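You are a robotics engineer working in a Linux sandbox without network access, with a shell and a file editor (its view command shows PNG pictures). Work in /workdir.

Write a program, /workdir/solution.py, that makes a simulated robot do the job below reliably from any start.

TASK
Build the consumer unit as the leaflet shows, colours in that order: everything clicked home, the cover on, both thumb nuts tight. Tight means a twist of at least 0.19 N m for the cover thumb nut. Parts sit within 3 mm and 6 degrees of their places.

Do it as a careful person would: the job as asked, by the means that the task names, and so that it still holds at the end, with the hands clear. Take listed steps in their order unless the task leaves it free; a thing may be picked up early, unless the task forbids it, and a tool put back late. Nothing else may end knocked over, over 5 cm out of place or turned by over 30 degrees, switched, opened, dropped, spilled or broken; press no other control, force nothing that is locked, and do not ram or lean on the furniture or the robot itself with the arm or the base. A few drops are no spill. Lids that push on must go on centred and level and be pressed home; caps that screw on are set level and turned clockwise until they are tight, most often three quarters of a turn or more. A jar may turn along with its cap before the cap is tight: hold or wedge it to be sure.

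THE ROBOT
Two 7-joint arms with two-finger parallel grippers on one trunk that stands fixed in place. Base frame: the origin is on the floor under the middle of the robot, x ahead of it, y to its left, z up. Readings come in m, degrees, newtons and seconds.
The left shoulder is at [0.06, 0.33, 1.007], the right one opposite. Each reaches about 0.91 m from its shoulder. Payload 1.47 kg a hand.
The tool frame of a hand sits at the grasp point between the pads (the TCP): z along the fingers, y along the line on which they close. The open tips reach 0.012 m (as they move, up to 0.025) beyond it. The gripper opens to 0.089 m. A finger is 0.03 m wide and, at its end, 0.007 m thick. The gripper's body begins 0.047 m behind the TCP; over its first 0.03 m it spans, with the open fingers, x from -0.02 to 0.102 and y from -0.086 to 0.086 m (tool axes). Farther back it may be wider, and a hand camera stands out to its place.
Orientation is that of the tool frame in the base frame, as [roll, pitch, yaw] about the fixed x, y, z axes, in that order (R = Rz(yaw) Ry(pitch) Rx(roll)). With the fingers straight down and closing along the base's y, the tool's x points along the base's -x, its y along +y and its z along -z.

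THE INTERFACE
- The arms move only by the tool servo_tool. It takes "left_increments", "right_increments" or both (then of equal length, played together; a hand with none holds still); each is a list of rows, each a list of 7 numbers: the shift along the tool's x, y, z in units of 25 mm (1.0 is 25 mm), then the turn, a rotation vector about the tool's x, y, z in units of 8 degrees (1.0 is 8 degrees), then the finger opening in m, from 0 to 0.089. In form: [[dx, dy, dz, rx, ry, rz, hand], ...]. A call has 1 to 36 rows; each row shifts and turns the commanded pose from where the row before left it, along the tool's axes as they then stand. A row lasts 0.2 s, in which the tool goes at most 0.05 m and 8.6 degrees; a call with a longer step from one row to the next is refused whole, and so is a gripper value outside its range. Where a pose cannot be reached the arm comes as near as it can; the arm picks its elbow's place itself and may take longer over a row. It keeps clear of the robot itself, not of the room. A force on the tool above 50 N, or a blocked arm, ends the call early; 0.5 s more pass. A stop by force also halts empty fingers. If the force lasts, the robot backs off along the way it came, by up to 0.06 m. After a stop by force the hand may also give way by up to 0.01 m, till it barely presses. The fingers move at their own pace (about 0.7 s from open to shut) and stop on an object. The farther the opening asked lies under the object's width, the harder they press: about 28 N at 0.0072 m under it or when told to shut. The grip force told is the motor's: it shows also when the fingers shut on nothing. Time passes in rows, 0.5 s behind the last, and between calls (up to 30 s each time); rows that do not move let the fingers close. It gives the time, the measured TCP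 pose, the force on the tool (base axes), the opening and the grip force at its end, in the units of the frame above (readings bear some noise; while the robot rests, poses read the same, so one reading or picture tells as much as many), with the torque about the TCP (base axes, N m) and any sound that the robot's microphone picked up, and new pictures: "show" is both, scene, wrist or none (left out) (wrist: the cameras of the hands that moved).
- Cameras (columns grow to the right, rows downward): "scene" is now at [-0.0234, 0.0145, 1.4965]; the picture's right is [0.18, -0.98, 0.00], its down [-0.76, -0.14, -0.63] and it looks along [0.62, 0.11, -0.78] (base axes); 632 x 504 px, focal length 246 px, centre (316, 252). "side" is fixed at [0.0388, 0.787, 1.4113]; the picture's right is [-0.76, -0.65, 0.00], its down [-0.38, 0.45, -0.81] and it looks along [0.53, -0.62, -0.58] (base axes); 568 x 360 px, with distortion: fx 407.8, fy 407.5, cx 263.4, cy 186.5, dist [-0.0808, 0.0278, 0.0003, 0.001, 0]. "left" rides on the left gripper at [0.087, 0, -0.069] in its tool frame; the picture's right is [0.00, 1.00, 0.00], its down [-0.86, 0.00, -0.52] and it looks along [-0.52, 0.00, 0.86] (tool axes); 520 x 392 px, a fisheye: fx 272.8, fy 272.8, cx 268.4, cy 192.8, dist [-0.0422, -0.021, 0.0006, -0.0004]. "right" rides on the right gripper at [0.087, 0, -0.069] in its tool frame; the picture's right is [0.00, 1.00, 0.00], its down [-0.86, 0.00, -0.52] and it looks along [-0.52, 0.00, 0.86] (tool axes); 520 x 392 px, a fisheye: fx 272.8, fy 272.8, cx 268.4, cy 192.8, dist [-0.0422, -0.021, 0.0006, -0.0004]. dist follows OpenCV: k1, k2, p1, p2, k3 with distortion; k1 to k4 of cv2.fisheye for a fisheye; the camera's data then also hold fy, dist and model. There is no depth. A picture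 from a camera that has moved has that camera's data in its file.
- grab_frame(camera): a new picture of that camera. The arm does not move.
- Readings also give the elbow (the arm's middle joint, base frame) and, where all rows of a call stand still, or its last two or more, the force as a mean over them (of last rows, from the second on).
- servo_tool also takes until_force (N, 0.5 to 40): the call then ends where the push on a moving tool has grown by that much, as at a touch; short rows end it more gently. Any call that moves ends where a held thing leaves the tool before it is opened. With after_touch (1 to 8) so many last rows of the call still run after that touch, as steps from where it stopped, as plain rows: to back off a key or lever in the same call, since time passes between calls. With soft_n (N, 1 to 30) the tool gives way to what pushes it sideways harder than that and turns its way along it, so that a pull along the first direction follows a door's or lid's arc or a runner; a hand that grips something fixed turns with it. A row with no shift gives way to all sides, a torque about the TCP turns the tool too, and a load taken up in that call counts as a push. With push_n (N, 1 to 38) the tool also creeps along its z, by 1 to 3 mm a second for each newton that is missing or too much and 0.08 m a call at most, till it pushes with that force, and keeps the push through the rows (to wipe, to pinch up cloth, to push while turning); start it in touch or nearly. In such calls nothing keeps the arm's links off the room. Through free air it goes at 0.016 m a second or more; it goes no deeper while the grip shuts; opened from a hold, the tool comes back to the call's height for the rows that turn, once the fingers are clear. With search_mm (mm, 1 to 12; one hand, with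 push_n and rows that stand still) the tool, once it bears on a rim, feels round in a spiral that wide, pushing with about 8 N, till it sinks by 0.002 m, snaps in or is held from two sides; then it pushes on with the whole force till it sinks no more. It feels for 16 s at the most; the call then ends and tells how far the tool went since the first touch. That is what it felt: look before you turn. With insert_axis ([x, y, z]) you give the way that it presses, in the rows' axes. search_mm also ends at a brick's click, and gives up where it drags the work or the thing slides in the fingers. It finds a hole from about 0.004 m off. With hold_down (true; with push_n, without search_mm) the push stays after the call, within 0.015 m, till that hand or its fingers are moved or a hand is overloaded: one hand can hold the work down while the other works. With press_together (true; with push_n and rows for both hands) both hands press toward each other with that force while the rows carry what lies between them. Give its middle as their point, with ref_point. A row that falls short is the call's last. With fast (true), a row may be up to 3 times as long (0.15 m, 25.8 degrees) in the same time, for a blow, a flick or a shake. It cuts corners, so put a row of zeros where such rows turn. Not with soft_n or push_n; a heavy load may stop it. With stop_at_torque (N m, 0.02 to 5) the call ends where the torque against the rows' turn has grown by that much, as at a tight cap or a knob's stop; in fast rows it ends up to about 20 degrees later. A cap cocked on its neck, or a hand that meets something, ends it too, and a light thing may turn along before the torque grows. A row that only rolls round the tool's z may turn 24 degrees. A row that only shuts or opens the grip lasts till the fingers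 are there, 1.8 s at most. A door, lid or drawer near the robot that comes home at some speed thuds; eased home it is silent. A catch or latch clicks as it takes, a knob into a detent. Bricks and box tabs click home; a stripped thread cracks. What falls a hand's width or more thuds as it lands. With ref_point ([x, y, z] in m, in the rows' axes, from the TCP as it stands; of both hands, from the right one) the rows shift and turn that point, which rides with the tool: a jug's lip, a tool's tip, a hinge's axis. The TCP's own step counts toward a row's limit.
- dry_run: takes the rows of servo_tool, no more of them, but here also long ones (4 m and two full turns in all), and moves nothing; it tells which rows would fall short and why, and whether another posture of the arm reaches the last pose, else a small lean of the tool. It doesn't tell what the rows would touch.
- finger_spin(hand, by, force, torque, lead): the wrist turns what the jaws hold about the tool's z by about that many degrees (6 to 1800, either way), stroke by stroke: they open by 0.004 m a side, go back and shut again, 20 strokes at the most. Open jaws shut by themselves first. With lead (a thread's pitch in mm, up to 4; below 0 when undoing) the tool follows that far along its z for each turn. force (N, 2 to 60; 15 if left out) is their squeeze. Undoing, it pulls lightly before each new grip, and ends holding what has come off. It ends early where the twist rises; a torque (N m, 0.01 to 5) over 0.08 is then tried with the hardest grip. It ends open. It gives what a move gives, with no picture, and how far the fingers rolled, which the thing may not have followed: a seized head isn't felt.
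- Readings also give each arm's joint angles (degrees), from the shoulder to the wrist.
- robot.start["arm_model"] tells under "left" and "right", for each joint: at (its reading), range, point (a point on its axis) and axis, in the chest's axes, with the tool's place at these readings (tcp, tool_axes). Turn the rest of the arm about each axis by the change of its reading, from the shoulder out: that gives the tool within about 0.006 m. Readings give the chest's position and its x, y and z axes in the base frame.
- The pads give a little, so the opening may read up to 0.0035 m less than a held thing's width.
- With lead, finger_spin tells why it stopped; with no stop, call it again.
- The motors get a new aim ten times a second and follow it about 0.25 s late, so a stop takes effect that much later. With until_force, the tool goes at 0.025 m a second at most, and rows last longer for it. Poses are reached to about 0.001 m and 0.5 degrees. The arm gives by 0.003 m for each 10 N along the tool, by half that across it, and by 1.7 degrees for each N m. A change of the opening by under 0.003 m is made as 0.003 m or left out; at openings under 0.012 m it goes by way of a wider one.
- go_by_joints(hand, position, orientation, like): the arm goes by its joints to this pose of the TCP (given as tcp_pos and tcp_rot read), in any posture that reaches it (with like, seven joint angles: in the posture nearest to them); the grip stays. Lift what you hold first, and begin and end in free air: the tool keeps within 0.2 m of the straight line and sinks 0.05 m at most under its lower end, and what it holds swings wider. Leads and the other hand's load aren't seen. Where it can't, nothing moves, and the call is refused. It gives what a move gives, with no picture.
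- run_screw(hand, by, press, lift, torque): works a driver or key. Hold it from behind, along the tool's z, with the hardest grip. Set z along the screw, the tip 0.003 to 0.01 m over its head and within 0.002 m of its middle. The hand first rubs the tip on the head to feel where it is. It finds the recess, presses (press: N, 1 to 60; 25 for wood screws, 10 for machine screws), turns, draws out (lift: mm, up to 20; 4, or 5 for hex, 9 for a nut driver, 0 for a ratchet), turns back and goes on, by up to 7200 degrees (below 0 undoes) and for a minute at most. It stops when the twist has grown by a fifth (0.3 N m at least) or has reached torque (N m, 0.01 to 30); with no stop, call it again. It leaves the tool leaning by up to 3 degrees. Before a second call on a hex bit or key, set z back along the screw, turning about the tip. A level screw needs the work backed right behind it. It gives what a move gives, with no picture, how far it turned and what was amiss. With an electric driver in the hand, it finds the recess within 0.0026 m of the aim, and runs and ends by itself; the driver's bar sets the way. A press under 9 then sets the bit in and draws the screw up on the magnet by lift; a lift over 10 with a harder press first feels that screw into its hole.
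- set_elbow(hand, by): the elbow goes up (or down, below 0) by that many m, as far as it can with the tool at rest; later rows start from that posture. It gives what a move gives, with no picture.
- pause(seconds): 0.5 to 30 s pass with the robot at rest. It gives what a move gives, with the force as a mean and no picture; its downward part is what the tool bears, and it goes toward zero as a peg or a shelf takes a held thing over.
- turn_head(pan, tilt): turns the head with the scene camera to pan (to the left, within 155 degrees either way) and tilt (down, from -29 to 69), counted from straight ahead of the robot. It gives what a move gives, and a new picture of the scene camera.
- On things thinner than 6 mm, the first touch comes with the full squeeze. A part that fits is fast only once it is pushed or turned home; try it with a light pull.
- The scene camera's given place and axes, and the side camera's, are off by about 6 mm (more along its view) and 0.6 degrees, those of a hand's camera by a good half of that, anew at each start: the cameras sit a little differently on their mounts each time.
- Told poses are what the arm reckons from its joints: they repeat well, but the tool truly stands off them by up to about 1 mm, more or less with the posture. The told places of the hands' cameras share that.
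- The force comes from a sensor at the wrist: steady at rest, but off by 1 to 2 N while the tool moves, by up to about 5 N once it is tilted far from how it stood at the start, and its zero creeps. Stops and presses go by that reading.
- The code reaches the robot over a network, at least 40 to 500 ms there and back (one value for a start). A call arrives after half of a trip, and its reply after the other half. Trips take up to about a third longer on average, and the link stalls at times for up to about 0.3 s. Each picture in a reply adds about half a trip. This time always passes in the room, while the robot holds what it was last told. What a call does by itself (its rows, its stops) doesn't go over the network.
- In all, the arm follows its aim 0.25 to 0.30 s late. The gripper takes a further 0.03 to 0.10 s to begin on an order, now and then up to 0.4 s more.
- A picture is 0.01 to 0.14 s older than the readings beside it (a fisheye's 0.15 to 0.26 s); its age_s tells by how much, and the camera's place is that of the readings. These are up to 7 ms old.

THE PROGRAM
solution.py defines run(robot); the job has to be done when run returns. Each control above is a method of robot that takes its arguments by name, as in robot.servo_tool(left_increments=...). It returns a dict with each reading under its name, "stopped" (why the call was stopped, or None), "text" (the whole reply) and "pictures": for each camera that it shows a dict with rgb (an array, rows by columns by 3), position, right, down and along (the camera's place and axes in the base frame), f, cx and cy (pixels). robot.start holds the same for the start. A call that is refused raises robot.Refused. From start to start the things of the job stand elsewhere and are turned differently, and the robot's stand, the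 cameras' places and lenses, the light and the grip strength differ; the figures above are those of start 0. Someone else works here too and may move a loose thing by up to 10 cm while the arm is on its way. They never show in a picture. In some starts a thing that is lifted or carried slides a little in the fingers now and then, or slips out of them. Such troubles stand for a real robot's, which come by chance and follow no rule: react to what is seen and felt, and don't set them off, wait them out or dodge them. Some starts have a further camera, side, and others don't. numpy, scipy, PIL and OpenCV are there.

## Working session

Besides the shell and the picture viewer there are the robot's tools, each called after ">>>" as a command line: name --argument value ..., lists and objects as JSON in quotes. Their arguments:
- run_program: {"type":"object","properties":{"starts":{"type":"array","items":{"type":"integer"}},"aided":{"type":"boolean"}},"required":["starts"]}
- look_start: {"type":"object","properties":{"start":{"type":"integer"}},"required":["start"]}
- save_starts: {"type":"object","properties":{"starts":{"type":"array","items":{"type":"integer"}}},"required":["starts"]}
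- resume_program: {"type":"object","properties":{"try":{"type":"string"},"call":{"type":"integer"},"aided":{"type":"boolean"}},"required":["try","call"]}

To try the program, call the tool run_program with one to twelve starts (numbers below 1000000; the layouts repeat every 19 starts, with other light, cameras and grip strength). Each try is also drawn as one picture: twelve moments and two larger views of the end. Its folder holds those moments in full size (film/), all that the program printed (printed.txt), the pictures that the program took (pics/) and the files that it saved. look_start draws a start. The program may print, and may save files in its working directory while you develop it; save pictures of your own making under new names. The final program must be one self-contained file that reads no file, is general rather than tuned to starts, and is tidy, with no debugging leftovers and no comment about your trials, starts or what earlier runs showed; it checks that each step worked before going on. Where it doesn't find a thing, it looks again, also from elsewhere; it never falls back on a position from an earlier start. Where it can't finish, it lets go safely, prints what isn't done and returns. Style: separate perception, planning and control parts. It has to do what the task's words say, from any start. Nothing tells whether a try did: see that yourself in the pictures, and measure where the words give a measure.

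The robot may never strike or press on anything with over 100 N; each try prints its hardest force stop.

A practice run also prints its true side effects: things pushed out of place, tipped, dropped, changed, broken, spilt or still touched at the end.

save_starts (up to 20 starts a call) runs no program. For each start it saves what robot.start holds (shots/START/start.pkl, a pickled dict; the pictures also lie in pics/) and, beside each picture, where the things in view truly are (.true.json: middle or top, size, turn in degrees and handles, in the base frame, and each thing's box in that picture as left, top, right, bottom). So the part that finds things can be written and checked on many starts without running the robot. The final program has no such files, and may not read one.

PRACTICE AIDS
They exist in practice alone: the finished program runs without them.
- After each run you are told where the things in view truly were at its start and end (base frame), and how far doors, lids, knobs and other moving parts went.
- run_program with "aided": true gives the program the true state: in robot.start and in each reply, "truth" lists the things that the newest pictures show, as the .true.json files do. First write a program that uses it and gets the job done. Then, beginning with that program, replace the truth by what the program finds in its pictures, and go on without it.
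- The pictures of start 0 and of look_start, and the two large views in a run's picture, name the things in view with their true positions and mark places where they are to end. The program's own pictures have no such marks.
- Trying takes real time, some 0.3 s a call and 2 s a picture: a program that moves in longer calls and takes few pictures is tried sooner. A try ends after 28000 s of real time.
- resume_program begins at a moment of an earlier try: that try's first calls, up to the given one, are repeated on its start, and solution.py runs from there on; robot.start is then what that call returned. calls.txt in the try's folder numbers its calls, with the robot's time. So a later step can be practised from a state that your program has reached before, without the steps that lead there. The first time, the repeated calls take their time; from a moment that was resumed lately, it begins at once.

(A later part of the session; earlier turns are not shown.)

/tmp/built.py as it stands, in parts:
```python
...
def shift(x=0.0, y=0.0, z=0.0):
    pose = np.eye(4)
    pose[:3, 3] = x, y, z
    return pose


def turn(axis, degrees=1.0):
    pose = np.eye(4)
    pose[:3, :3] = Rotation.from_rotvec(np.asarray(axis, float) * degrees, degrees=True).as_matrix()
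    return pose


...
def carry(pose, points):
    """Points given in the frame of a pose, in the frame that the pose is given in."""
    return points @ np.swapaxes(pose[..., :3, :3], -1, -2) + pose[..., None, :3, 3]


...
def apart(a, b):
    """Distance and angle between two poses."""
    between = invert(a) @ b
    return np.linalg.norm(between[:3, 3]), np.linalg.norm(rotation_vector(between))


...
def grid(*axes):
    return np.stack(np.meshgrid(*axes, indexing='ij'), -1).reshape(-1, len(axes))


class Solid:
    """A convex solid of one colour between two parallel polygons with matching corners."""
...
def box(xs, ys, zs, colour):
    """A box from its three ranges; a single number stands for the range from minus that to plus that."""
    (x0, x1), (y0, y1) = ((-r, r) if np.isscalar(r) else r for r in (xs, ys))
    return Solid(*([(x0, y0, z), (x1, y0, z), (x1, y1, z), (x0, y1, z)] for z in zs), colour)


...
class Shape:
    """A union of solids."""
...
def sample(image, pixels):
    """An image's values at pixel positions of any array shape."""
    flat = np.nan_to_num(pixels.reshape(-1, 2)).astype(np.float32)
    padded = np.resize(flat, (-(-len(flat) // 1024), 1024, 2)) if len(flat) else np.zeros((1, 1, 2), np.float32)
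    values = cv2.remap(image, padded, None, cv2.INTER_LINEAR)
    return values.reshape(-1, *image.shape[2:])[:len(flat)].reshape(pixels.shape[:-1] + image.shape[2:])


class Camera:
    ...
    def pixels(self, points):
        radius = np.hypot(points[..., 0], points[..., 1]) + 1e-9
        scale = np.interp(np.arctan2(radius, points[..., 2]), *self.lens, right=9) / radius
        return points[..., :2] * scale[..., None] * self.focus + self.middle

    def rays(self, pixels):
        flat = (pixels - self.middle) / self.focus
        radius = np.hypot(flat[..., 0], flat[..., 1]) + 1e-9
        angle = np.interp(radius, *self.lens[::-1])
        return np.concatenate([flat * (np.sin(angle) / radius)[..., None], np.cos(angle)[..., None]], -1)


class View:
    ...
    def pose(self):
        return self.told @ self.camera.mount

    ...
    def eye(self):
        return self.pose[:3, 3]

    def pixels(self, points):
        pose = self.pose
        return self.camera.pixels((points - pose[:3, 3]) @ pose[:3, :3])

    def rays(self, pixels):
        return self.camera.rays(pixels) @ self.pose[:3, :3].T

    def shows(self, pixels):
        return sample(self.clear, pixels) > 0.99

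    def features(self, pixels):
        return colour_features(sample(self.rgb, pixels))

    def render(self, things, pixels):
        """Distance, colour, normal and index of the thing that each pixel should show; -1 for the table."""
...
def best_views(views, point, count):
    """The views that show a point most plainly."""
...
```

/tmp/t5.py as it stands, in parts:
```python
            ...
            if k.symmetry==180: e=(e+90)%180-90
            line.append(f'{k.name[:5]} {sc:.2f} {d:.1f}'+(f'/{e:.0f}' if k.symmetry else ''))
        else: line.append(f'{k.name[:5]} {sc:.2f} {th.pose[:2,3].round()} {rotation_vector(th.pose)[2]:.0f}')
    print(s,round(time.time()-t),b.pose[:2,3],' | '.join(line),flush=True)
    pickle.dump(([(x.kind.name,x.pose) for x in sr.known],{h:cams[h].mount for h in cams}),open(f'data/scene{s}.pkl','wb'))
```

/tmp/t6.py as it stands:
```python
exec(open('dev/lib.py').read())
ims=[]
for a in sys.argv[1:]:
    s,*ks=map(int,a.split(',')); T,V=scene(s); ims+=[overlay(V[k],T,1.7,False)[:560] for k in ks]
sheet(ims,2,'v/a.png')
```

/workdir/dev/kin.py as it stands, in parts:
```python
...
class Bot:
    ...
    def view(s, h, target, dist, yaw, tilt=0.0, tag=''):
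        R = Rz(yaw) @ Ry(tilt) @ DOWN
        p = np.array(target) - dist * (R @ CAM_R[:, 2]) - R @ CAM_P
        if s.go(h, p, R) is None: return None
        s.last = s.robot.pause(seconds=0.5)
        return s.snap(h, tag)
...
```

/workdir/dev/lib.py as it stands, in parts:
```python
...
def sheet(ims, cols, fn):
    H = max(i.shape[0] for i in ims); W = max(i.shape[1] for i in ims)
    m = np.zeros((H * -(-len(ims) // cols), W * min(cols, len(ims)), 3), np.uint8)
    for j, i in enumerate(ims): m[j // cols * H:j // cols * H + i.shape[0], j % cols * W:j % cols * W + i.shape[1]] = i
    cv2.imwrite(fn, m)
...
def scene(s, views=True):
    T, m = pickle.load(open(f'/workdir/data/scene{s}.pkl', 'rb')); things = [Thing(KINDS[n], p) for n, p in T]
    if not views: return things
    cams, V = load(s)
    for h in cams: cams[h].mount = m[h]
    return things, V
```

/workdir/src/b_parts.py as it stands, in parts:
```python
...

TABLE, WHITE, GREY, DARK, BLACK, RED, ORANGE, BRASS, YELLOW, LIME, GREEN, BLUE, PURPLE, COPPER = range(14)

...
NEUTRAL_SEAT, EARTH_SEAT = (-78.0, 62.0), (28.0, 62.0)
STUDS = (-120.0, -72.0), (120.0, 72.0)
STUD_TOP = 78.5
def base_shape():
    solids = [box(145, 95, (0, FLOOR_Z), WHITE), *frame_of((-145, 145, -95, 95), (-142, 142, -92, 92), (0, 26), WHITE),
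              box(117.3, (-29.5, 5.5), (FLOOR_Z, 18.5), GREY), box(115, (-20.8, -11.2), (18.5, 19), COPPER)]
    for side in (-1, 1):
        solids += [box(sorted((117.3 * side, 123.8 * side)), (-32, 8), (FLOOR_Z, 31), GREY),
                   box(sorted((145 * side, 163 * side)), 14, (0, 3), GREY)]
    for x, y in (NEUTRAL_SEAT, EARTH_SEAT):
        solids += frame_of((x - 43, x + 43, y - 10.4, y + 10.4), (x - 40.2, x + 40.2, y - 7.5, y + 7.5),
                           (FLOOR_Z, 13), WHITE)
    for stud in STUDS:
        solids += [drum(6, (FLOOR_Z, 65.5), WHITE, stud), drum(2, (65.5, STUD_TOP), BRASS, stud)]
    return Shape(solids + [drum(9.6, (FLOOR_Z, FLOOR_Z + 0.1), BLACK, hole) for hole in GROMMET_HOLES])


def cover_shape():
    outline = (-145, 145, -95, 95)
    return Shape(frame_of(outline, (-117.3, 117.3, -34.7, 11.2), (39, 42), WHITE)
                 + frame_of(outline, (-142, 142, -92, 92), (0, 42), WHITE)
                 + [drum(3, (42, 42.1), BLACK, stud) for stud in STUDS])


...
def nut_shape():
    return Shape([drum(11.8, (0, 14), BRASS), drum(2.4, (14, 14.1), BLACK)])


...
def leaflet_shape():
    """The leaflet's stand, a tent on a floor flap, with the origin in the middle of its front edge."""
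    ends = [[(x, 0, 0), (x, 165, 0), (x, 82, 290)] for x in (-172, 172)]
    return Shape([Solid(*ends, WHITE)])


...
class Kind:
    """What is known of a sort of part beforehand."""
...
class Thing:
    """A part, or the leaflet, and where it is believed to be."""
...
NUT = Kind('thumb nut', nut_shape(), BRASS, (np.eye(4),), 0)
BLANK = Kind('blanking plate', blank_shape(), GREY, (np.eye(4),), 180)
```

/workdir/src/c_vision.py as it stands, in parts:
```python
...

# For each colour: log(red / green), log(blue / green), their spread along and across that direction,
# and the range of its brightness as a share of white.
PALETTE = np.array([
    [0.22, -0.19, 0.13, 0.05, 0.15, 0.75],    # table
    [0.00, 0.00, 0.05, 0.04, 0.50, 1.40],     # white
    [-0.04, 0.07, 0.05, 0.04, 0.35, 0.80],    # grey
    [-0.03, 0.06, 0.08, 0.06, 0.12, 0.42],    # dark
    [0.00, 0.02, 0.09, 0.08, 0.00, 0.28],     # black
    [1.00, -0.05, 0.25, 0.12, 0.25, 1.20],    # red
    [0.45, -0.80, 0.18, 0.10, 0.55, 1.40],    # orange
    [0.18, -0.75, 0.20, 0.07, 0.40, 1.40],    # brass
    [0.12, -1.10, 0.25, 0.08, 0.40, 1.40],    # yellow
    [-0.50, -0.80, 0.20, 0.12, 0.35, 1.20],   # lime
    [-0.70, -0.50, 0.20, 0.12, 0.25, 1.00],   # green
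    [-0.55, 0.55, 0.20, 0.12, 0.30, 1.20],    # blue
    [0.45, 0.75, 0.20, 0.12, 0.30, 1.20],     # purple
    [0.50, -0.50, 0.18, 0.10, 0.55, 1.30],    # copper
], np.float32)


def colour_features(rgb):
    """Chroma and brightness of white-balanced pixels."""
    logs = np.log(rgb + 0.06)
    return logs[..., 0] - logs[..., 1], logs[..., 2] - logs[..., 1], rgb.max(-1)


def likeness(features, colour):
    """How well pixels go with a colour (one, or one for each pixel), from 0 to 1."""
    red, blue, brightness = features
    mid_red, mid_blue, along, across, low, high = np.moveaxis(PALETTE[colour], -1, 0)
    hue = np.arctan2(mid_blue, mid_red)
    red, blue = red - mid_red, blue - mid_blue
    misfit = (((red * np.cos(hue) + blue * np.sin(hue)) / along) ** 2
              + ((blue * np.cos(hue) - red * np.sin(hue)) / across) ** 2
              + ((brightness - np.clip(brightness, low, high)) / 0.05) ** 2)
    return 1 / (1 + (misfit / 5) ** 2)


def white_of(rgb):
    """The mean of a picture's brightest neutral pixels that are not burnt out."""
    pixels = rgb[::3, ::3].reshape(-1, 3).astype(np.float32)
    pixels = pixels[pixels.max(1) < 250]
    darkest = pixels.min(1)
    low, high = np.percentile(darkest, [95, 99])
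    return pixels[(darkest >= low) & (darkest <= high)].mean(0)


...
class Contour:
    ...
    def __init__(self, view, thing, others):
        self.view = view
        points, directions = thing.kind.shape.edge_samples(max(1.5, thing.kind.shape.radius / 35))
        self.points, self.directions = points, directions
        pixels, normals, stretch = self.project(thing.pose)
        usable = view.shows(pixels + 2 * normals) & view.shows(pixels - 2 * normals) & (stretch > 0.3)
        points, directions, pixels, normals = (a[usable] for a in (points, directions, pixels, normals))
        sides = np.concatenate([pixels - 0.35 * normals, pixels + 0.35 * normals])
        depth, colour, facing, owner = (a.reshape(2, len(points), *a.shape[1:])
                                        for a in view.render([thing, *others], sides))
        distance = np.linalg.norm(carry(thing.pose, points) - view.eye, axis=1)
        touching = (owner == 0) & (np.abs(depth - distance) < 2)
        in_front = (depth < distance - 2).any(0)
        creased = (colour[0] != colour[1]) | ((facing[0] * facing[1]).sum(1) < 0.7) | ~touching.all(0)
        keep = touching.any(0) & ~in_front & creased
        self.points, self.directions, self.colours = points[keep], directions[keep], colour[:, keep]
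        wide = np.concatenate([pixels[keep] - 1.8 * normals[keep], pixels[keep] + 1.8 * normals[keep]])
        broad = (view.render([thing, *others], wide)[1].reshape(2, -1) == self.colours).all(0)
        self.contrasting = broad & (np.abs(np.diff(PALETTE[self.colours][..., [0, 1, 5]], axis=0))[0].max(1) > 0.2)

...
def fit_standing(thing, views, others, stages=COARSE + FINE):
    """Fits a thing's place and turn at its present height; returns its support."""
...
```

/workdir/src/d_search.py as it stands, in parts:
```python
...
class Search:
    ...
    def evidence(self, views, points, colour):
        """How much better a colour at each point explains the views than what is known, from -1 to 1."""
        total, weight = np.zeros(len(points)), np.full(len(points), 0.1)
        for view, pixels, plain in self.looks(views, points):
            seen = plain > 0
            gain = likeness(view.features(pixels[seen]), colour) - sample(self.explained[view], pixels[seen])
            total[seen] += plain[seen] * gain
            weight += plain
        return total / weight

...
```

View /workdir/v/a.png

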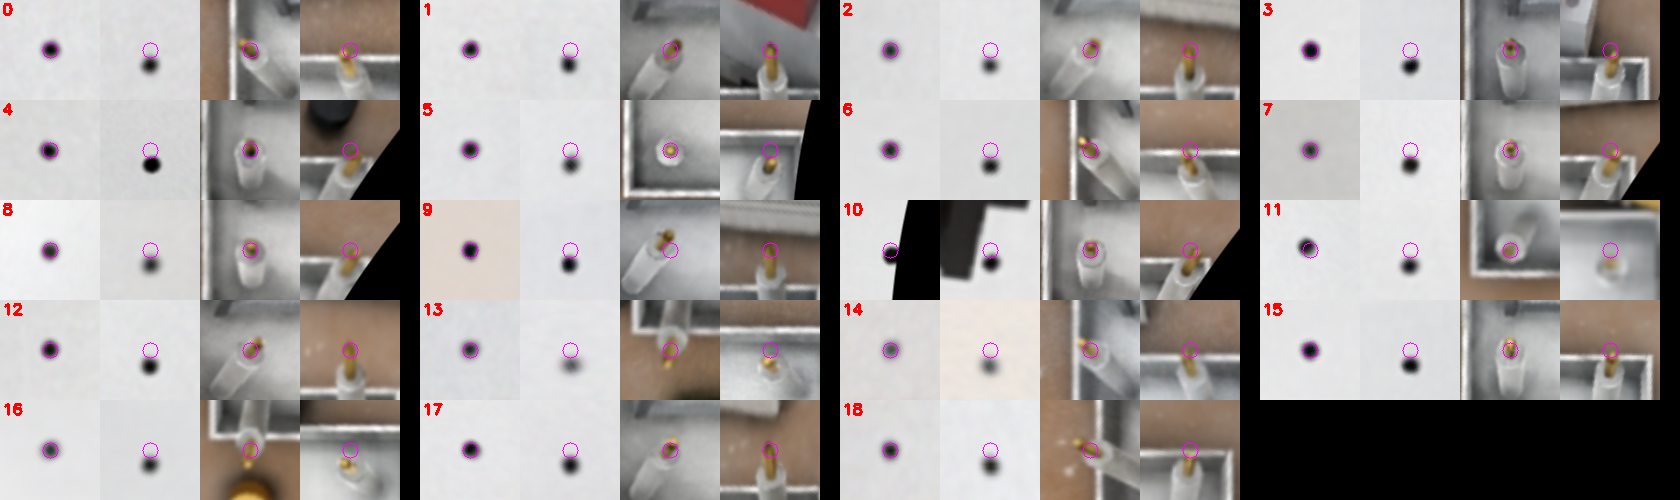

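```bash
cd /workdir && sed -i 's/STUDS = (-120.0, -72.0), (120.0, 72.0)/STUDS = (-120.0, -72.0), (120.0, 66.0)/' src/b_parts.py
cat > /tmp/t8.py <<'E'
exec(open('dev/lib.py').read())
from collections import defaultdict
D=defaultdict(list); names='TABLE WHITE GREY DARK BLACK RED ORANGE BRASS YELLOW LIME GREEN BLUE PURPLE COPPER'.split()
for s in range(19):
    T,V=scene(s)
    for v in V[::2]:
        px=grid(np.arange(0,520,2.),np.arange(0,336,2.)); d,c,n,o=v.render(T,px); sh=(260,168)
        key=(o+1)*100+c*2+(np.abs(np.array([n[i]@T[k].pose[2,:3] if k>=0 else 1 for i,k in enumerate(o)]) if False else np.where(o>=0,(n*np.array([t.pose[2,:3] for t in T])[o]).sum(1),1))>0.6)
        K=key.reshape(sh).astype(np.float32); ok=(cv2.dilate(K,np.ones((3,3)))==cv2.erode(K,np.ones((3,3)))).ravel()&v.shows(px)
        r=v.rays(px); hit=v.eye+r*((740-v.eye[2])/r[:,2])[:,None]; ok&=(o>=0)|((r[:,2]<0)&(hit[:,0]>450)&(hit[:,0]<760)&(np.abs(hit[:,1])<500)); ok&=(o!=2)&((o<0)|(d<400))
        f=np.stack(v.features(px),1)
        for k in np.unique(key[ok]):
            kind=T[k//100-1].kind.name if k>=100 else ''
            kind='module' if names[k%100//2] in('WHITE','BLACK') and ('breaker' in kind or 'modul' in kind or 'main' in kind) else kind
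            x=f[ok&(key==k)]; D[names[k%100//2],kind,'top' if k%2 else 'side'].append(x[::max(1,len(x)//200)])
pickle.dump(dict(D),open('/tmp/col.pkl','wb'))
for k in sorted(D):
    x=np.vstack(D[k]); 
    if len(x)<60: continue
    m=np.median(x[:,:2],0); h=np.arctan2(m[1],m[0]); al=(x[:,:2]-m)@[np.cos(h),np.sin(h)]; ac=(x[:,:2]-m)@[-np.sin(h),np.cos(h)]
    print(f'{" ".join(k):38s}',len(x),m,'along',np.percentile(al,[3,16,84,97]),'across',np.percentile(ac,[3,16,84,97]),'v',np.percentile(x[:,2],[2,16,50,84,98]))
E
python /tmp/t8.py
cat > /tmp/t9.py <<'E'
exec(open('dev/lib.py').read())
ims=[]
for s in (0,7,13):
    T,V=scene(s); g=grid(np.arange(1100,700,-1.),np.arange(450,-450,-1.)); P=np.c_[g,np.full(len(g),740)]
    for ks in ((1,10),):
        a=[np.clip(sample(V[k].rgb,V[k].pixels(P)).reshape(400,900,3)[:,:,::-1]*230,0,255).astype(np.uint8) for k in (1,2,10,9)]
        ims+=[np.hstack([a[0][:,:330],a[1][:,330:450],a[2][:,450:]]).copy(),np.hstack([a[1][:,:450],a[3][:,450:]]).copy()]
for im in ims:
    for k in range(0,900,50): cv2.line(im,(k,0),(k,399),(255,0,255) if k%100==50 else (120,0,120),1)
    for k in range(0,400,50): cv2.line(im,(0,k),(899,k),(255,0,255) if k%100==0 else (120,0,120),1)
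sheet(ims,2,'v/a.png')
E
python /tmp/t9.py
```

```text
BLACK base top                         3442 [ 0.13 -0.11] along [-0.11 -0.05  0.03  0.06] across [-0.05 -0.02  0.02  0.06] v [0.13 0.16 0.19 0.22 0.25]
BLACK cable grommet top                4381 [-0.01  0.04] along [-0.04 -0.02  0.02  0.04] across [-0.04 -0.02  0.02  0.03] v [0.15 0.18 0.21 0.24 0.27]
BLACK module side                      80 [ 0.13 -0.08] along [-0.27 -0.08  0.1   0.22] across [-0.21 -0.06  0.08  0.2 ] v [0.07 0.1  0.13 0.18 0.24]
BLACK module top                       490 [0.   0.03] along [-0.06 -0.02  0.02  0.04] across [-0.05 -0.02  0.02  0.03] v [0.19 0.23 0.28 0.34 0.38]
BLUE blue breaker side                 621 [-0.32  0.5 ] along [-0.27 -0.1   0.08  0.12] across [-0.1  -0.05  0.05  0.07] v [0.33 0.43 0.51 0.58 0.64]
BLUE blue breaker top                  750 [-0.42  0.54] along [-0.12 -0.07  0.05  0.1 ] across [-0.06 -0.04  0.03  0.06] v [0.54 0.62 0.73 0.82 0.89]
BLUE neutral bar side                  198 [-0.28  0.5 ] along [-0.31 -0.12  0.08  0.12] across [-0.14 -0.07  0.05  0.1 ] v [0.14 0.23 0.31 0.37 0.52]
BLUE neutral bar top                   4954 [-0.39  0.51] along [-0.05 -0.03  0.04  0.09] across [-0.03 -0.02  0.02  0.05] v [0.75 0.83 0.89 0.94 0.99]
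BRASS earth bar top                    976 [ 0.16 -0.6 ] along [-0.07 -0.03  0.03  0.06] across [-0.05 -0.02  0.01  0.03] v [0.55 0.75 0.85 0.98 1.05]
BRASS neutral bar top                  1080 [ 0.17 -0.57] along [-0.17 -0.08  0.05  0.08] across [-0.01 -0.01  0.01  0.03] v [0.62 0.78 0.88 0.95 1.01]
BRASS thumb nut side                   290 [ 0.36 -0.74] along [-0.29 -0.13  0.14  0.3 ] across [-0.09 -0.04  0.04  0.07] v [0.31 0.35 0.38 0.4  0.44]
BRASS thumb nut top                    2046 [ 0.17 -0.61] along [-0.06 -0.03  0.03  0.05] across [-0.02 -0.01  0.01  0.03] v [0.64 0.83 1.   1.09 1.17]
COPPER base top                        15013 [ 0.46 -0.37] along [-0.08 -0.04  0.1   0.36] across [-0.03 -0.01  0.03  0.06] v [0.51 0.67 0.83 0.97 1.05]
DARK earth leakage module side         183 [ 0.1  -0.05] along [-0.11 -0.07  0.07  0.12] across [-0.08 -0.05  0.03  0.06] v [0.08 0.11 0.15 0.19 0.24]
DARK earth leakage module top          1585 [-0.01  0.06] along [-0.02 -0.01  0.02  0.03] across [-0.02 -0.01  0.01  0.02] v [0.26 0.3  0.33 0.42 0.44]
GREEN green breaker side               2046 [-0.49 -0.46] along [-0.27 -0.11  0.07  0.12] across [-0.08 -0.05  0.06  0.13] v [0.24 0.28 0.36 0.44 0.51]
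GREEN green breaker top                1689 [-0.58 -0.43] along [-0.16 -0.1   0.09  0.13] across [-0.03 -0.02  0.02  0.03] v [0.41 0.49 0.57 0.65 0.7 ]
GREY base side                         1257 [-0.02  0.02] along [-0.03 -0.02  0.02  0.04] across [-0.04 -0.01  0.01  0.03] v [0.22 0.29 0.34 0.41 0.45]
GREY base top                          27934 [-0.02  0.04] along [-0.04 -0.02  0.01  0.02] across [-0.03 -0.01  0.01  0.02] v [0.54 0.69 0.83 0.98 1.08]
GREY blanking plate top                2283 [-0.03  0.05] along [-0.02 -0.01  0.01  0.03] across [-0.01 -0.01  0.01  0.01] v [0.47 0.55 0.69 0.76 0.81]
LIME earth bar side                    356 [-0.35 -0.73] along [-0.3  -0.14  0.1   0.19] across [-0.12 -0.06  0.1   0.18] v [0.11 0.16 0.22 0.29 0.38]
LIME earth bar top                     4937 [-0.48 -0.63] along [-0.09 -0.05  0.07  0.13] across [-0.04 -0.02  0.02  0.04] v [0.67 0.74 0.78 0.83 0.87]
ORANGE surge module top                1133 [ 0.46 -0.75] along [-0.19 -0.16  0.1   0.19] across [-0.07 -0.04  0.06  0.07] v [0.88 0.96 1.02 1.07 1.09]
PURPLE purple breaker side             1982 [0.33 0.54] along [-0.32 -0.15  0.08  0.12] across [-0.06 -0.02  0.03  0.06] v [0.25 0.3  0.42 0.49 0.54]
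PURPLE purple breaker top              1576 [0.32 0.6 ] along [-0.12 -0.07  0.06  0.1 ] across [-0.03 -0.01  0.01  0.02] v [0.47 0.56 0.66 0.74 0.79]
RED main switch side                   558 [ 0.76 -0.03] along [-0.3  -0.11  0.11  0.25] across [-0.15 -0.09  0.03  0.05] v [0.26 0.33 0.47 0.62 0.66]
RED main switch top                    2286 [ 0.97 -0.05] along [-0.19 -0.13  0.11  0.17] across [-0.06 -0.03  0.03  0.05] v [0.54 0.76 0.86 0.89 0.93]
TABLE  top                             30943 [ 0.18 -0.18] along [-0.07 -0.04  0.04  0.07] across [-0.02 -0.01  0.01  0.02] v [0.31 0.5  0.61 0.68 0.73]
WHITE base side                        18617 [-0.   -0.02] along [-0.03 -0.02  0.02  0.04] across [-0.03 -0.02  0.02  0.05] v [0.26 0.36 0.5  0.61 0.77]
WHITE base top                         24450 [-0. -0.] along [-0.01 -0.01  0.01  0.01] across [-0.02 -0.01  0.01  0.01] v [0.43 0.68 0.85 0.98 1.06]
WHITE cover side                       7366 [ 0.04 -0.04] along [-0.05 -0.02  0.03  0.07] across [-0.02 -0.01  0.01  0.02] v [0.29 0.36 0.44 0.54 0.68]
WHITE cover top                        11744 [0. 0.] along [-0.04 -0.01  0.01  0.01] across [-0.03 -0.01  0.    0.01] v [0.84 0.96 1.01 1.05 1.22]
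WHITE module side                      41691 [ 0.02 -0.01] along [-0.04 -0.02  0.04  0.09] across [-0.04 -0.02  0.01  0.02] v [0.27 0.37 0.49 0.61 0.7 ]
WHITE module top                       34395 [-0.01  0.01] along [-0.02 -0.01  0.01  0.03] across [-0.03 -0.01  0.01  0.02] v [0.57 0.76 0.97 1.03 1.08]
YELLOW yellow breaker side             889 [ 0.17 -1.01] along [-0.45 -0.16  0.12  0.21] across [-0.03 -0.02  0.03  0.05] v [0.41 0.45 0.61 0.71 0.75]
YELLOW yellow breaker top              738 [ 0.14 -0.94] along [-0.19 -0.11  0.14  0.25] across [-0.03 -0.02  0.01  0.03] v [0.68 0.76 0.88 0.98 1.05]
```

View /workdir/v/a.png

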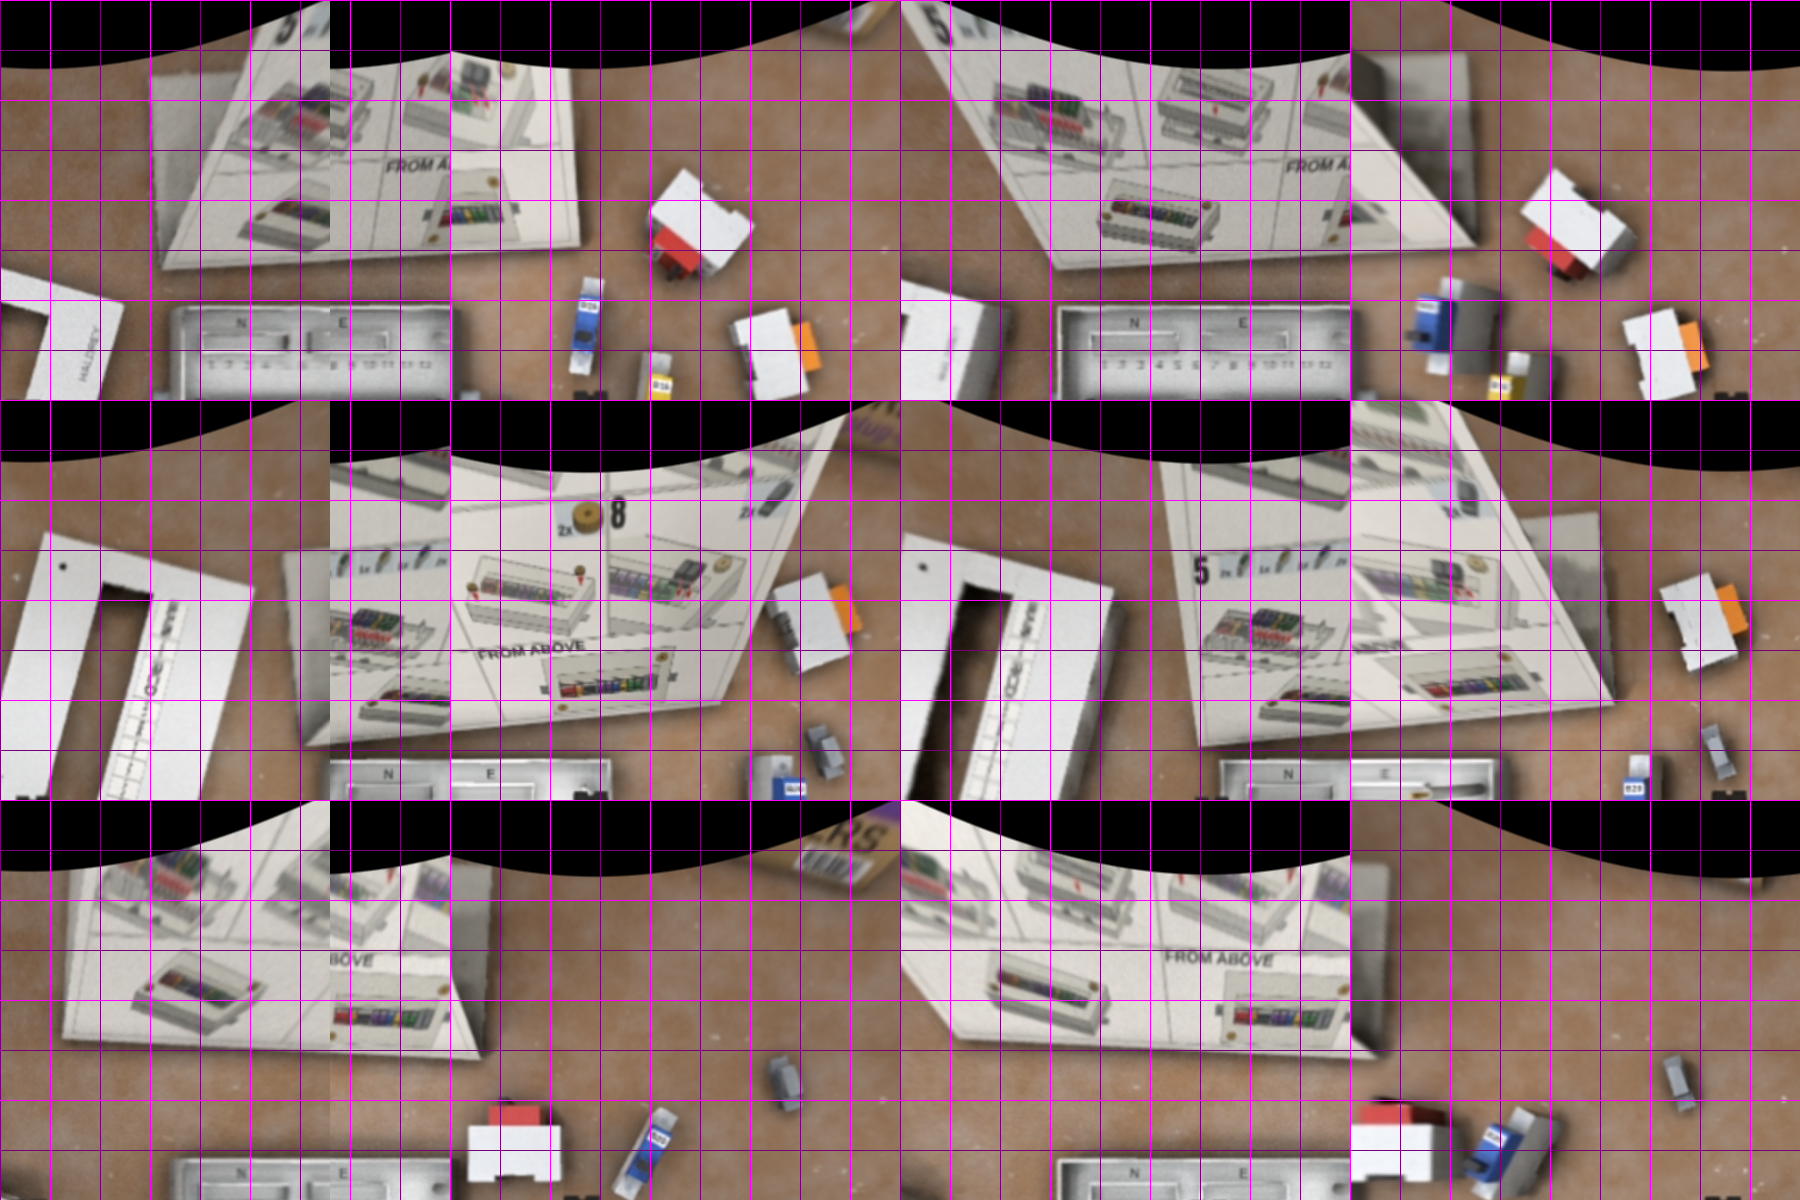

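```bash
cd /workdir && python - <<'E'
import re
p='src/c_vision.py'; s=open(p).read()
a=s.index('# For each colour'); b=s.index('def colour_features')
s=s[:a]+'''# For each colour: log(red / green), log(blue / green), their spread along and across that direction,
# and its brightness as a share of white: the least on a side face, the least on a top face, the most.
PALETTE = np.array([
    [0.20, -0.19, 0.065, 0.030, 0.22, 0.22, 0.80],    # table
    [0.01, -0.01, 0.040, 0.030, 0.30, 0.62, 1.50],    # white
    [-0.02, 0.04, 0.030, 0.025, 0.25, 0.45, 0.95],    # grey
    [-0.01, 0.05, 0.045, 0.040, 0.08, 0.22, 0.46],    # dark
    [-0.01, 0.03, 0.045, 0.040, 0.00, 0.00, 0.32],    # black
    [0.10, -0.08, 0.090, 0.060, 0.00, 0.00, 0.27],    # shadow
    [0.88, -0.05, 0.200, 0.080, 0.20, 0.45, 1.20],    # red
    [0.46, -0.75, 0.150, 0.070, 0.35, 0.65, 1.40],    # orange
    [0.19, -0.61, 0.100, 0.045, 0.30, 0.55, 1.40],    # brass
    [0.15, -0.97, 0.170, 0.045, 0.35, 0.55, 1.40],    # yellow
    [-0.45, -0.65, 0.140, 0.065, 0.12, 0.55, 1.20],   # lime
    [-0.54, -0.44, 0.150, 0.060, 0.20, 0.35, 0.85],   # green
    [-0.37, 0.51, 0.130, 0.065, 0.18, 0.45, 1.20],    # blue
    [0.32, 0.56, 0.140, 0.055, 0.20, 0.40, 1.10],     # purple
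    [0.50, -0.40, 0.110, 0.045, 0.45, 0.50, 1.30],    # copper
], np.float32)


'''+s[b:]
s=s.replace("def likeness(features, colour):","def likeness(features, colour, on_top=False):")
s=s.replace("mid_red, mid_blue, along, across, low, high = np.moveaxis(PALETTE[colour], -1, 0)\n","mid_red, mid_blue, along, across, side_low, top_low, high = np.moveaxis(PALETTE[colour], -1, 0)\n    low = top_low if on_top else side_low\n")
s=s.replace('''def white_of(rgb):''','''def unlike(first, second):
    """Whether two colours can be told apart."""
    def typical(colour):
        return PALETTE[colour, 0], PALETTE[colour, 1], PALETTE[colour, 5:].mean(-1)
    return np.maximum(likeness(typical(first), second), likeness(typical(second), first)) < 0.4


def white_of(rgb):''')
s=s.replace("broad & (np.abs(np.diff(PALETTE[self.colours][..., [0, 1, 5]], axis=0))[0].max(1) > 0.2)","broad & unlike(*self.colours)")
open(p,'w').write(s)
p='src/b_parts.py'; s=open(p).read()
s=s.replace("TABLE, WHITE, GREY, DARK, BLACK, RED, ORANGE, BRASS, YELLOW, LIME, GREEN, BLUE, PURPLE, COPPER = range(14)","(TABLE, WHITE, GREY, DARK, BLACK, SHADOW, RED, ORANGE, BRASS, YELLOW, LIME, GREEN, BLUE, PURPLE,\n COPPER) = range(15)")
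s=s.replace("FLOOR_Z + 0.1), BLACK, hole)","FLOOR_Z + 0.1), SHADOW, hole)").replace("(42, 42.1), BLACK, stud)","(42, 42.1), SHADOW, stud)").replace("(14, 14.1), BLACK)","(14, 14.1), SHADOW)")
s=s.replace("""    ends = [[(x, 0, 0), (x, 165, 0), (x, 82, 290)] for x in (-172, 172)]
    return Shape([Solid(*ends, WHITE)])""","""    ends = [[(x, 0, 0), (x, 10, 0), (x, 130, 300), (x, 120, 300)] for x in (-210, 210)]
    return Shape([Solid(*ends, WHITE), box(210, (0, 195), (0, 2), WHITE)])""")
open(p,'w').write(s)
p='src/d_search.py'; s=open(p).read()
s=s.replace("gain = likeness(view.features(pixels[seen]), colour) - sample","gain = likeness(view.features(pixels[seen]), colour, True) - sample")
open(p,'w').write(s)
E
cat > /tmp/t10.py <<'E'
exec(open('dev/lib.py').read())
import json
for s,(x,y,yaw) in {0:(842,80,-87),7:(775,-60,-84.5),13:(850,178,-92.7)}.items():
    T,V=scene(s); o=[]
    for sl in (60,80,100,120,140,160,180):
        ends=[[(x_,0,0),(x_,3,0),(x_,sl+3,300),(x_,sl,300)] for x_ in (-210,210)]
        th=Thing(Kind('l',Shape([Solid(*ends,WHITE),box(210,(0,195),(0,2),WHITE)]),WHITE),shift(x,y,740)@turn(Z,yaw))
        r=fit_standing(th,[V[k] for k in (1,2,9,10)],T[:2]); o.append(f'{sl}:{r[0]:.2f}')
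    print(s,o,th.pose[:2,3])
E
python /tmp/t10.py; python - <<'E'
import cv2,glob
f=glob.glob('/workdir/shots/13/pics/*scene*.png')[0]; print(open(f[:-3]+'json').read()[:600])
cv2.imwrite('/workdir/v/a.png',cv2.resize(cv2.imread(f)[90:250,220:400],None,fx=6,fy=6,interpolation=cv2.INTER_CUBIC))
E
```

```text
0 ['60:0.88', '80:0.90', '100:0.92', '120:0.94', '140:0.97', '160:1.00', '180:0.98'] [841.96  80.65]
7 ['60:0.88', '80:0.90', '100:0.91', '120:0.92', '140:0.95', '160:0.99', '180:0.96'] [774.27 -56.86]
13 ['60:0.89', '80:0.91', '100:0.92', '120:0.94', '140:0.98', '160:0.99', '180:0.98'] [850.88 178.91]
{"position": [-0.0228, 0.0062, 1.4958], "right": [0.0786, -0.9969, 0.0], "down": [-0.778, -0.0613, -0.6252], "along": [0.6233, 0.0491, -0.7805], "f": 271.6, "cx": 316.0, "cy": 252.0, "age_s": 0.137}
```

View /workdir/v/a.png

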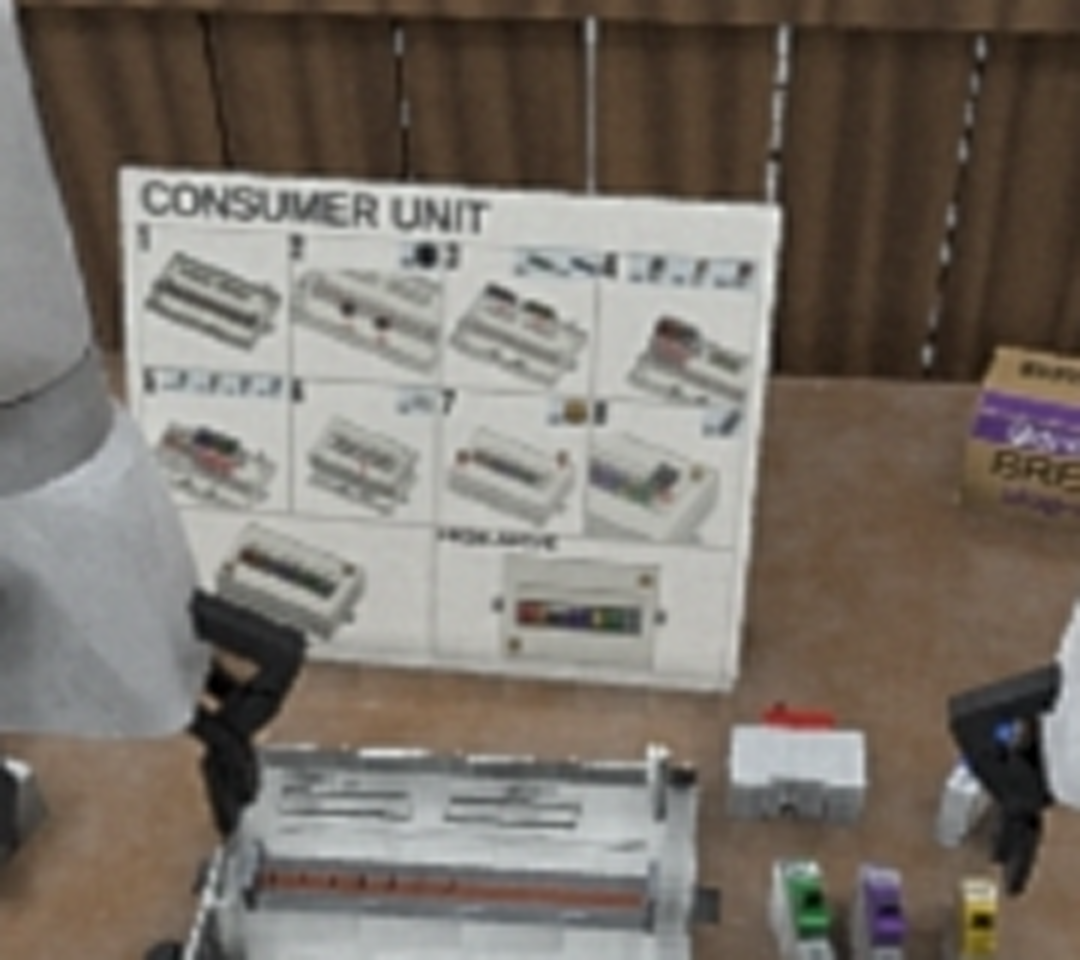

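```bash
cd /workdir && python - <<'E'
p='src/b_parts.py'; s=open(p).read()
s=s.replace("(x, 10, 0), (x, 130, 300), (x, 120, 300)]","(x, 4, 0), (x, 145, 265), (x, 141, 265)]").replace("a tent on a floor flap","a leaning board on a floor flap")
open(p,'w').write(s)
p='/tmp/t5.py'; s=open(p).read()
s=s.replace("line.append(f'{k.name[:5]} {sc:.2f} {d:.1f}'+(f'/{e:.0f}' if k.symmetry else ''))","line.append(f'{sc:.2f}'[1:]+('' if d<2.2 and (not k.symmetry or abs((e+90)%180-90)<6) else '*' if k in(NUT,BLANK) and d>40 else f'!{k.name[:9]} {d:.1f}/{e:.0f}'))").replace("' | '.join","' '.join").replace("{k.name[:5]} {sc:.2f} {th","L{sc:.2f} {th")
open(p,'w').write(s)
E
export OMP_NUM_THREADS=1 OPENBLAS_NUM_THREADS=1; (python /tmp/t5.py 0 1 2 3 4 5 6 7 8 9 > /tmp/o1 2>&1 &  python /tmp/t5.py 10 11 12 13 14 15 16 17 18 > /tmp/o2 2>&1; wait; cat /tmp/o1 /tmp/o2)
cat > /tmp/t11.py <<'E'
exec(open('dev/lib.py').read())
ims=[]
for s in range(19):
    T,V=scene(s); L=T[2]; g=grid(np.arange(75,20,-.3),np.arange(40,170,.3)); P=carry(L.pose,np.c_[g[:,1],g[:,0]*.47,g[:,0]*.883])
    v=best_views(V,P.mean(0),1)[0]; im=np.clip(sample(v.rgb,v.pixels(P)).reshape(184,-1,3)[:,:,::-1]*330,0,255).astype(np.uint8).copy(); cv2.putText(im,str(s),(2,14),0,.5,(0,0,255),2); ims.append(im)
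sheet(ims,4,'v/a.png')
E
python /tmp/t11.py
```

```text
0 27 [695.41 135.17] .73 L0.53 [842.  80.] -87 .49 .40 .52 .44 .49 .41 .68 .82 .68 .64 .55 .65 .62* .52 .43 .76* .75
1 28 [696.11  34.7 ] .84 L0.44 [891.   5.] -94 .51 .42 .51 .39 .52 .48 .39 .77 .79 .62 .63 .70* .63 .56 .51 .77* .74
2 32 [694.85  34.89] .79 L0.48 [864.  35.] -98 .47 .45 .54 .39 .48 .43 .62 .76 .62 .70 .63 .71* .60 .57 .45 .74* .69
3 31 [695.15  85.03] .81 L0.00 [896.   3.] -84 .54 .50 .49 .47 .52 .39 .32 .79 .44!earth lea 1.4/137 .47 .67 .75 .70* .73 .61 .76* .75
4 31 [645.62 -15.93] .83 L0.48 [859.  52.] -100 .54 .46 .53 .40 .51 .47 .77 .43 .73 .64 .56 .69* .61 .61 .52 .64* .59
5 36 [645.81  85.35] .74 L0.55 [846.  79.] -90 .57 .43 .49 .45 .49 .47 .50 .80 .51 .40 .68 .73 .66* .64 .52 .79 .76*
6 36 [694.5  135.01] .72 L0.00 [906.  67.] -86 .54 .50 .49 .42 .49 .39 .68 .79 .52!earth lea 0.9/-140 .73 .48 .75 .71* .52 .41 .72 .69*
7 26 [645.59 -15.07] .81 L0.62 [775. -57.] -85 .55 .48 .61 .48 .52 .49 .74 .70 .59 .66 .64 .73 .70* .46 .32 .77* .75
8 29 [645.67 -14.9 ] .77 L0.40 [868. -52.] -70 .50 .37 .47 .46 .49 .45 .58 .76 .72 .69 .68 .73 .48* .57 .47 .74* .67
9 29 [694.05  33.07] .78 L0.58 [849.  15.] -95 .50 .34 .39!purple br 2.7/-0 .29 .52 .34 .61!main swit 2.5/-179 .75 .66 .64!neutral b 2.6/0 .58 .59 .33* .66 .51 .79* .72
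10 31 [644.43 -15.58] .82 L0.50 [847.  56.] -99 .53 .51 .57 .44 .52 .49 .53 .71 .57 .69 .68 .75* .64 .44 .18 .77* .75
11 31 [696.16 -15.21] .77 L0.00 [896. -61.] -81 .48 .46 .54 .36 .49 .40 .60 .54 .79 .36 .66 .73* .72 .49 .49 .70* .64
12 32 [694.79  35.45] .78 L0.43 [872. -47.] -97 .53 .53 .57 .55 .49 .49 .70 .81 .67 .76 .69 .79* .79 .47 .33 .70* .65
13 32 [646.14 135.01] .64 L0.00 [853. 174.] -92 .51 .49 .41 .40 .52 .43 .72 .79 .68 .55 .44 .72* .44 .37 .36 .74 .73*
14 30 [694.84 135.5 ] .67 L0.57 [823. 264.] -91 .53 .50 .43 .40 .45 .38 .65 .73 .79 .54 .67 .74 .65* .52 .48 .74* .67
15 33 [695.04  85.01] .77 L0.36 [907. 141.] -102 .55 .45 .50 .47 .51 .43 .72 .79 .75 .72 .69 .70 .66* .51 .43 .61 .46*
16 31 [645.56 135.29] .69 L0.51 [843. 234.] -81 .57 .42 .56 .44 .53 .43 .70 .80 .74 .57 .67 .77 .76* .59 .42 .78 .74*
17 30 [695.15  34.28] .80 L0.45 [880. 123.] -98 .55 .37 .54 .44 .53 .50 .70 .83 .74 neutral  NONE .56 .76 .67* .57 .57 .77 .51*
18 28 [694.62 185.26] .69 L0.36 [894. 117.] -91 .53!green bre 2.5/-1 .52 .60 .51 .56 .50 .73 .73 .73 .64 .72 .76* .71 .44 .39 .68* .68
```

View /workdir/v/a.png

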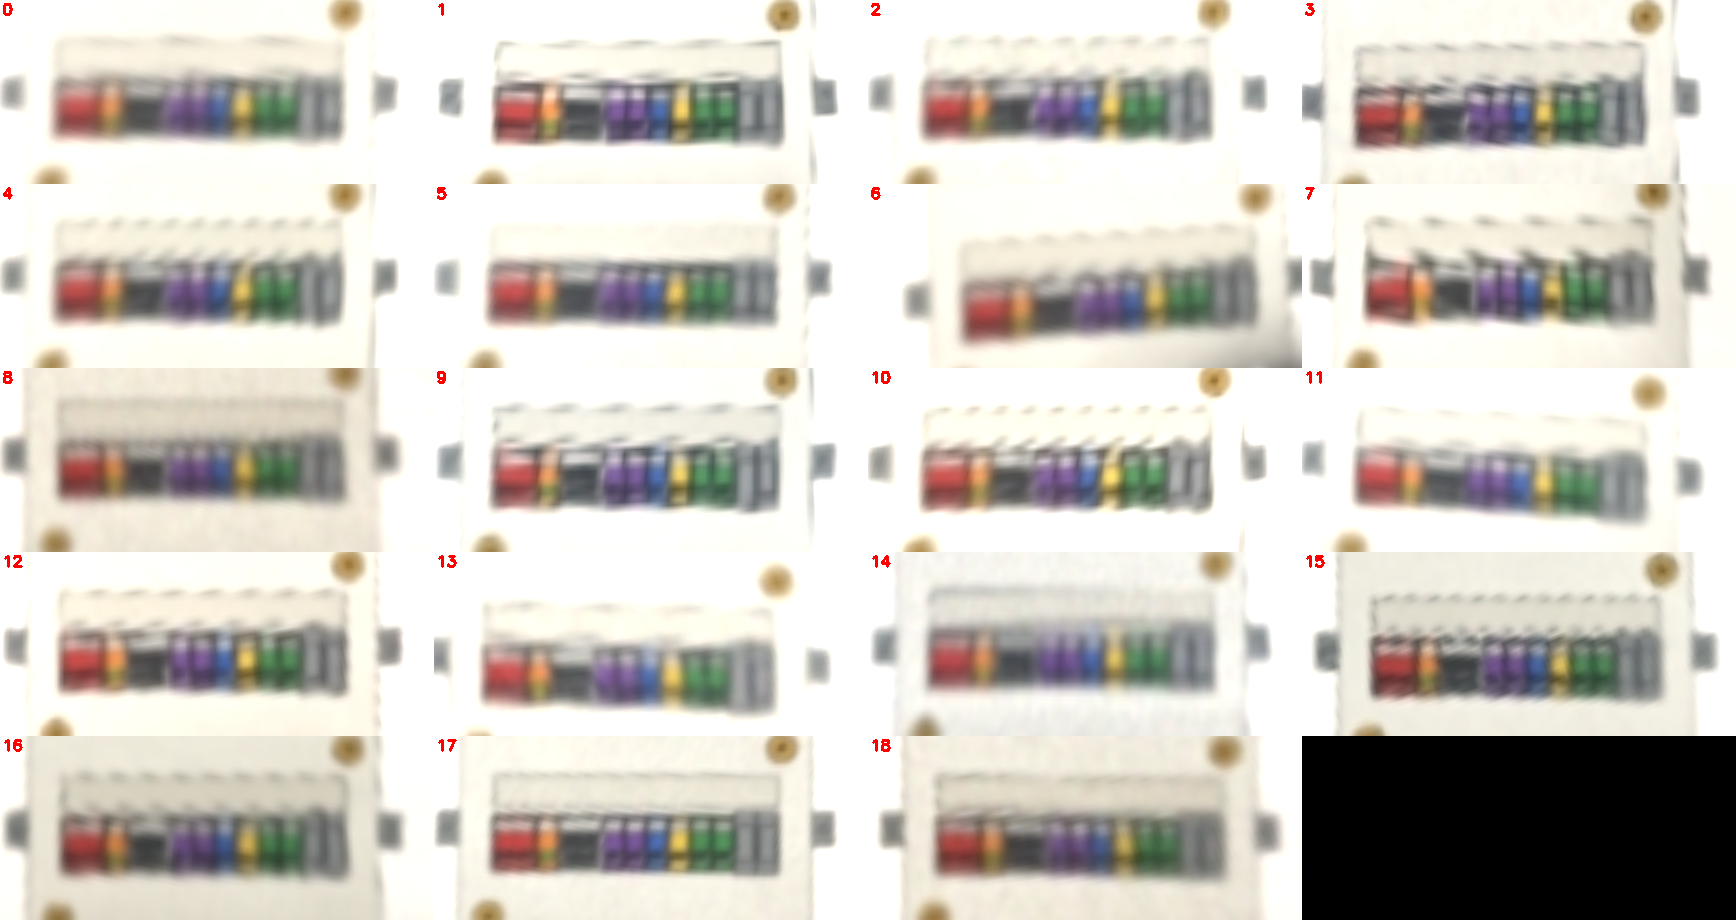

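```bash
cd /workdir && python /tmp/t6.py 3,8 6,9 9,5,4,6,13
```

```text
(no output)
```

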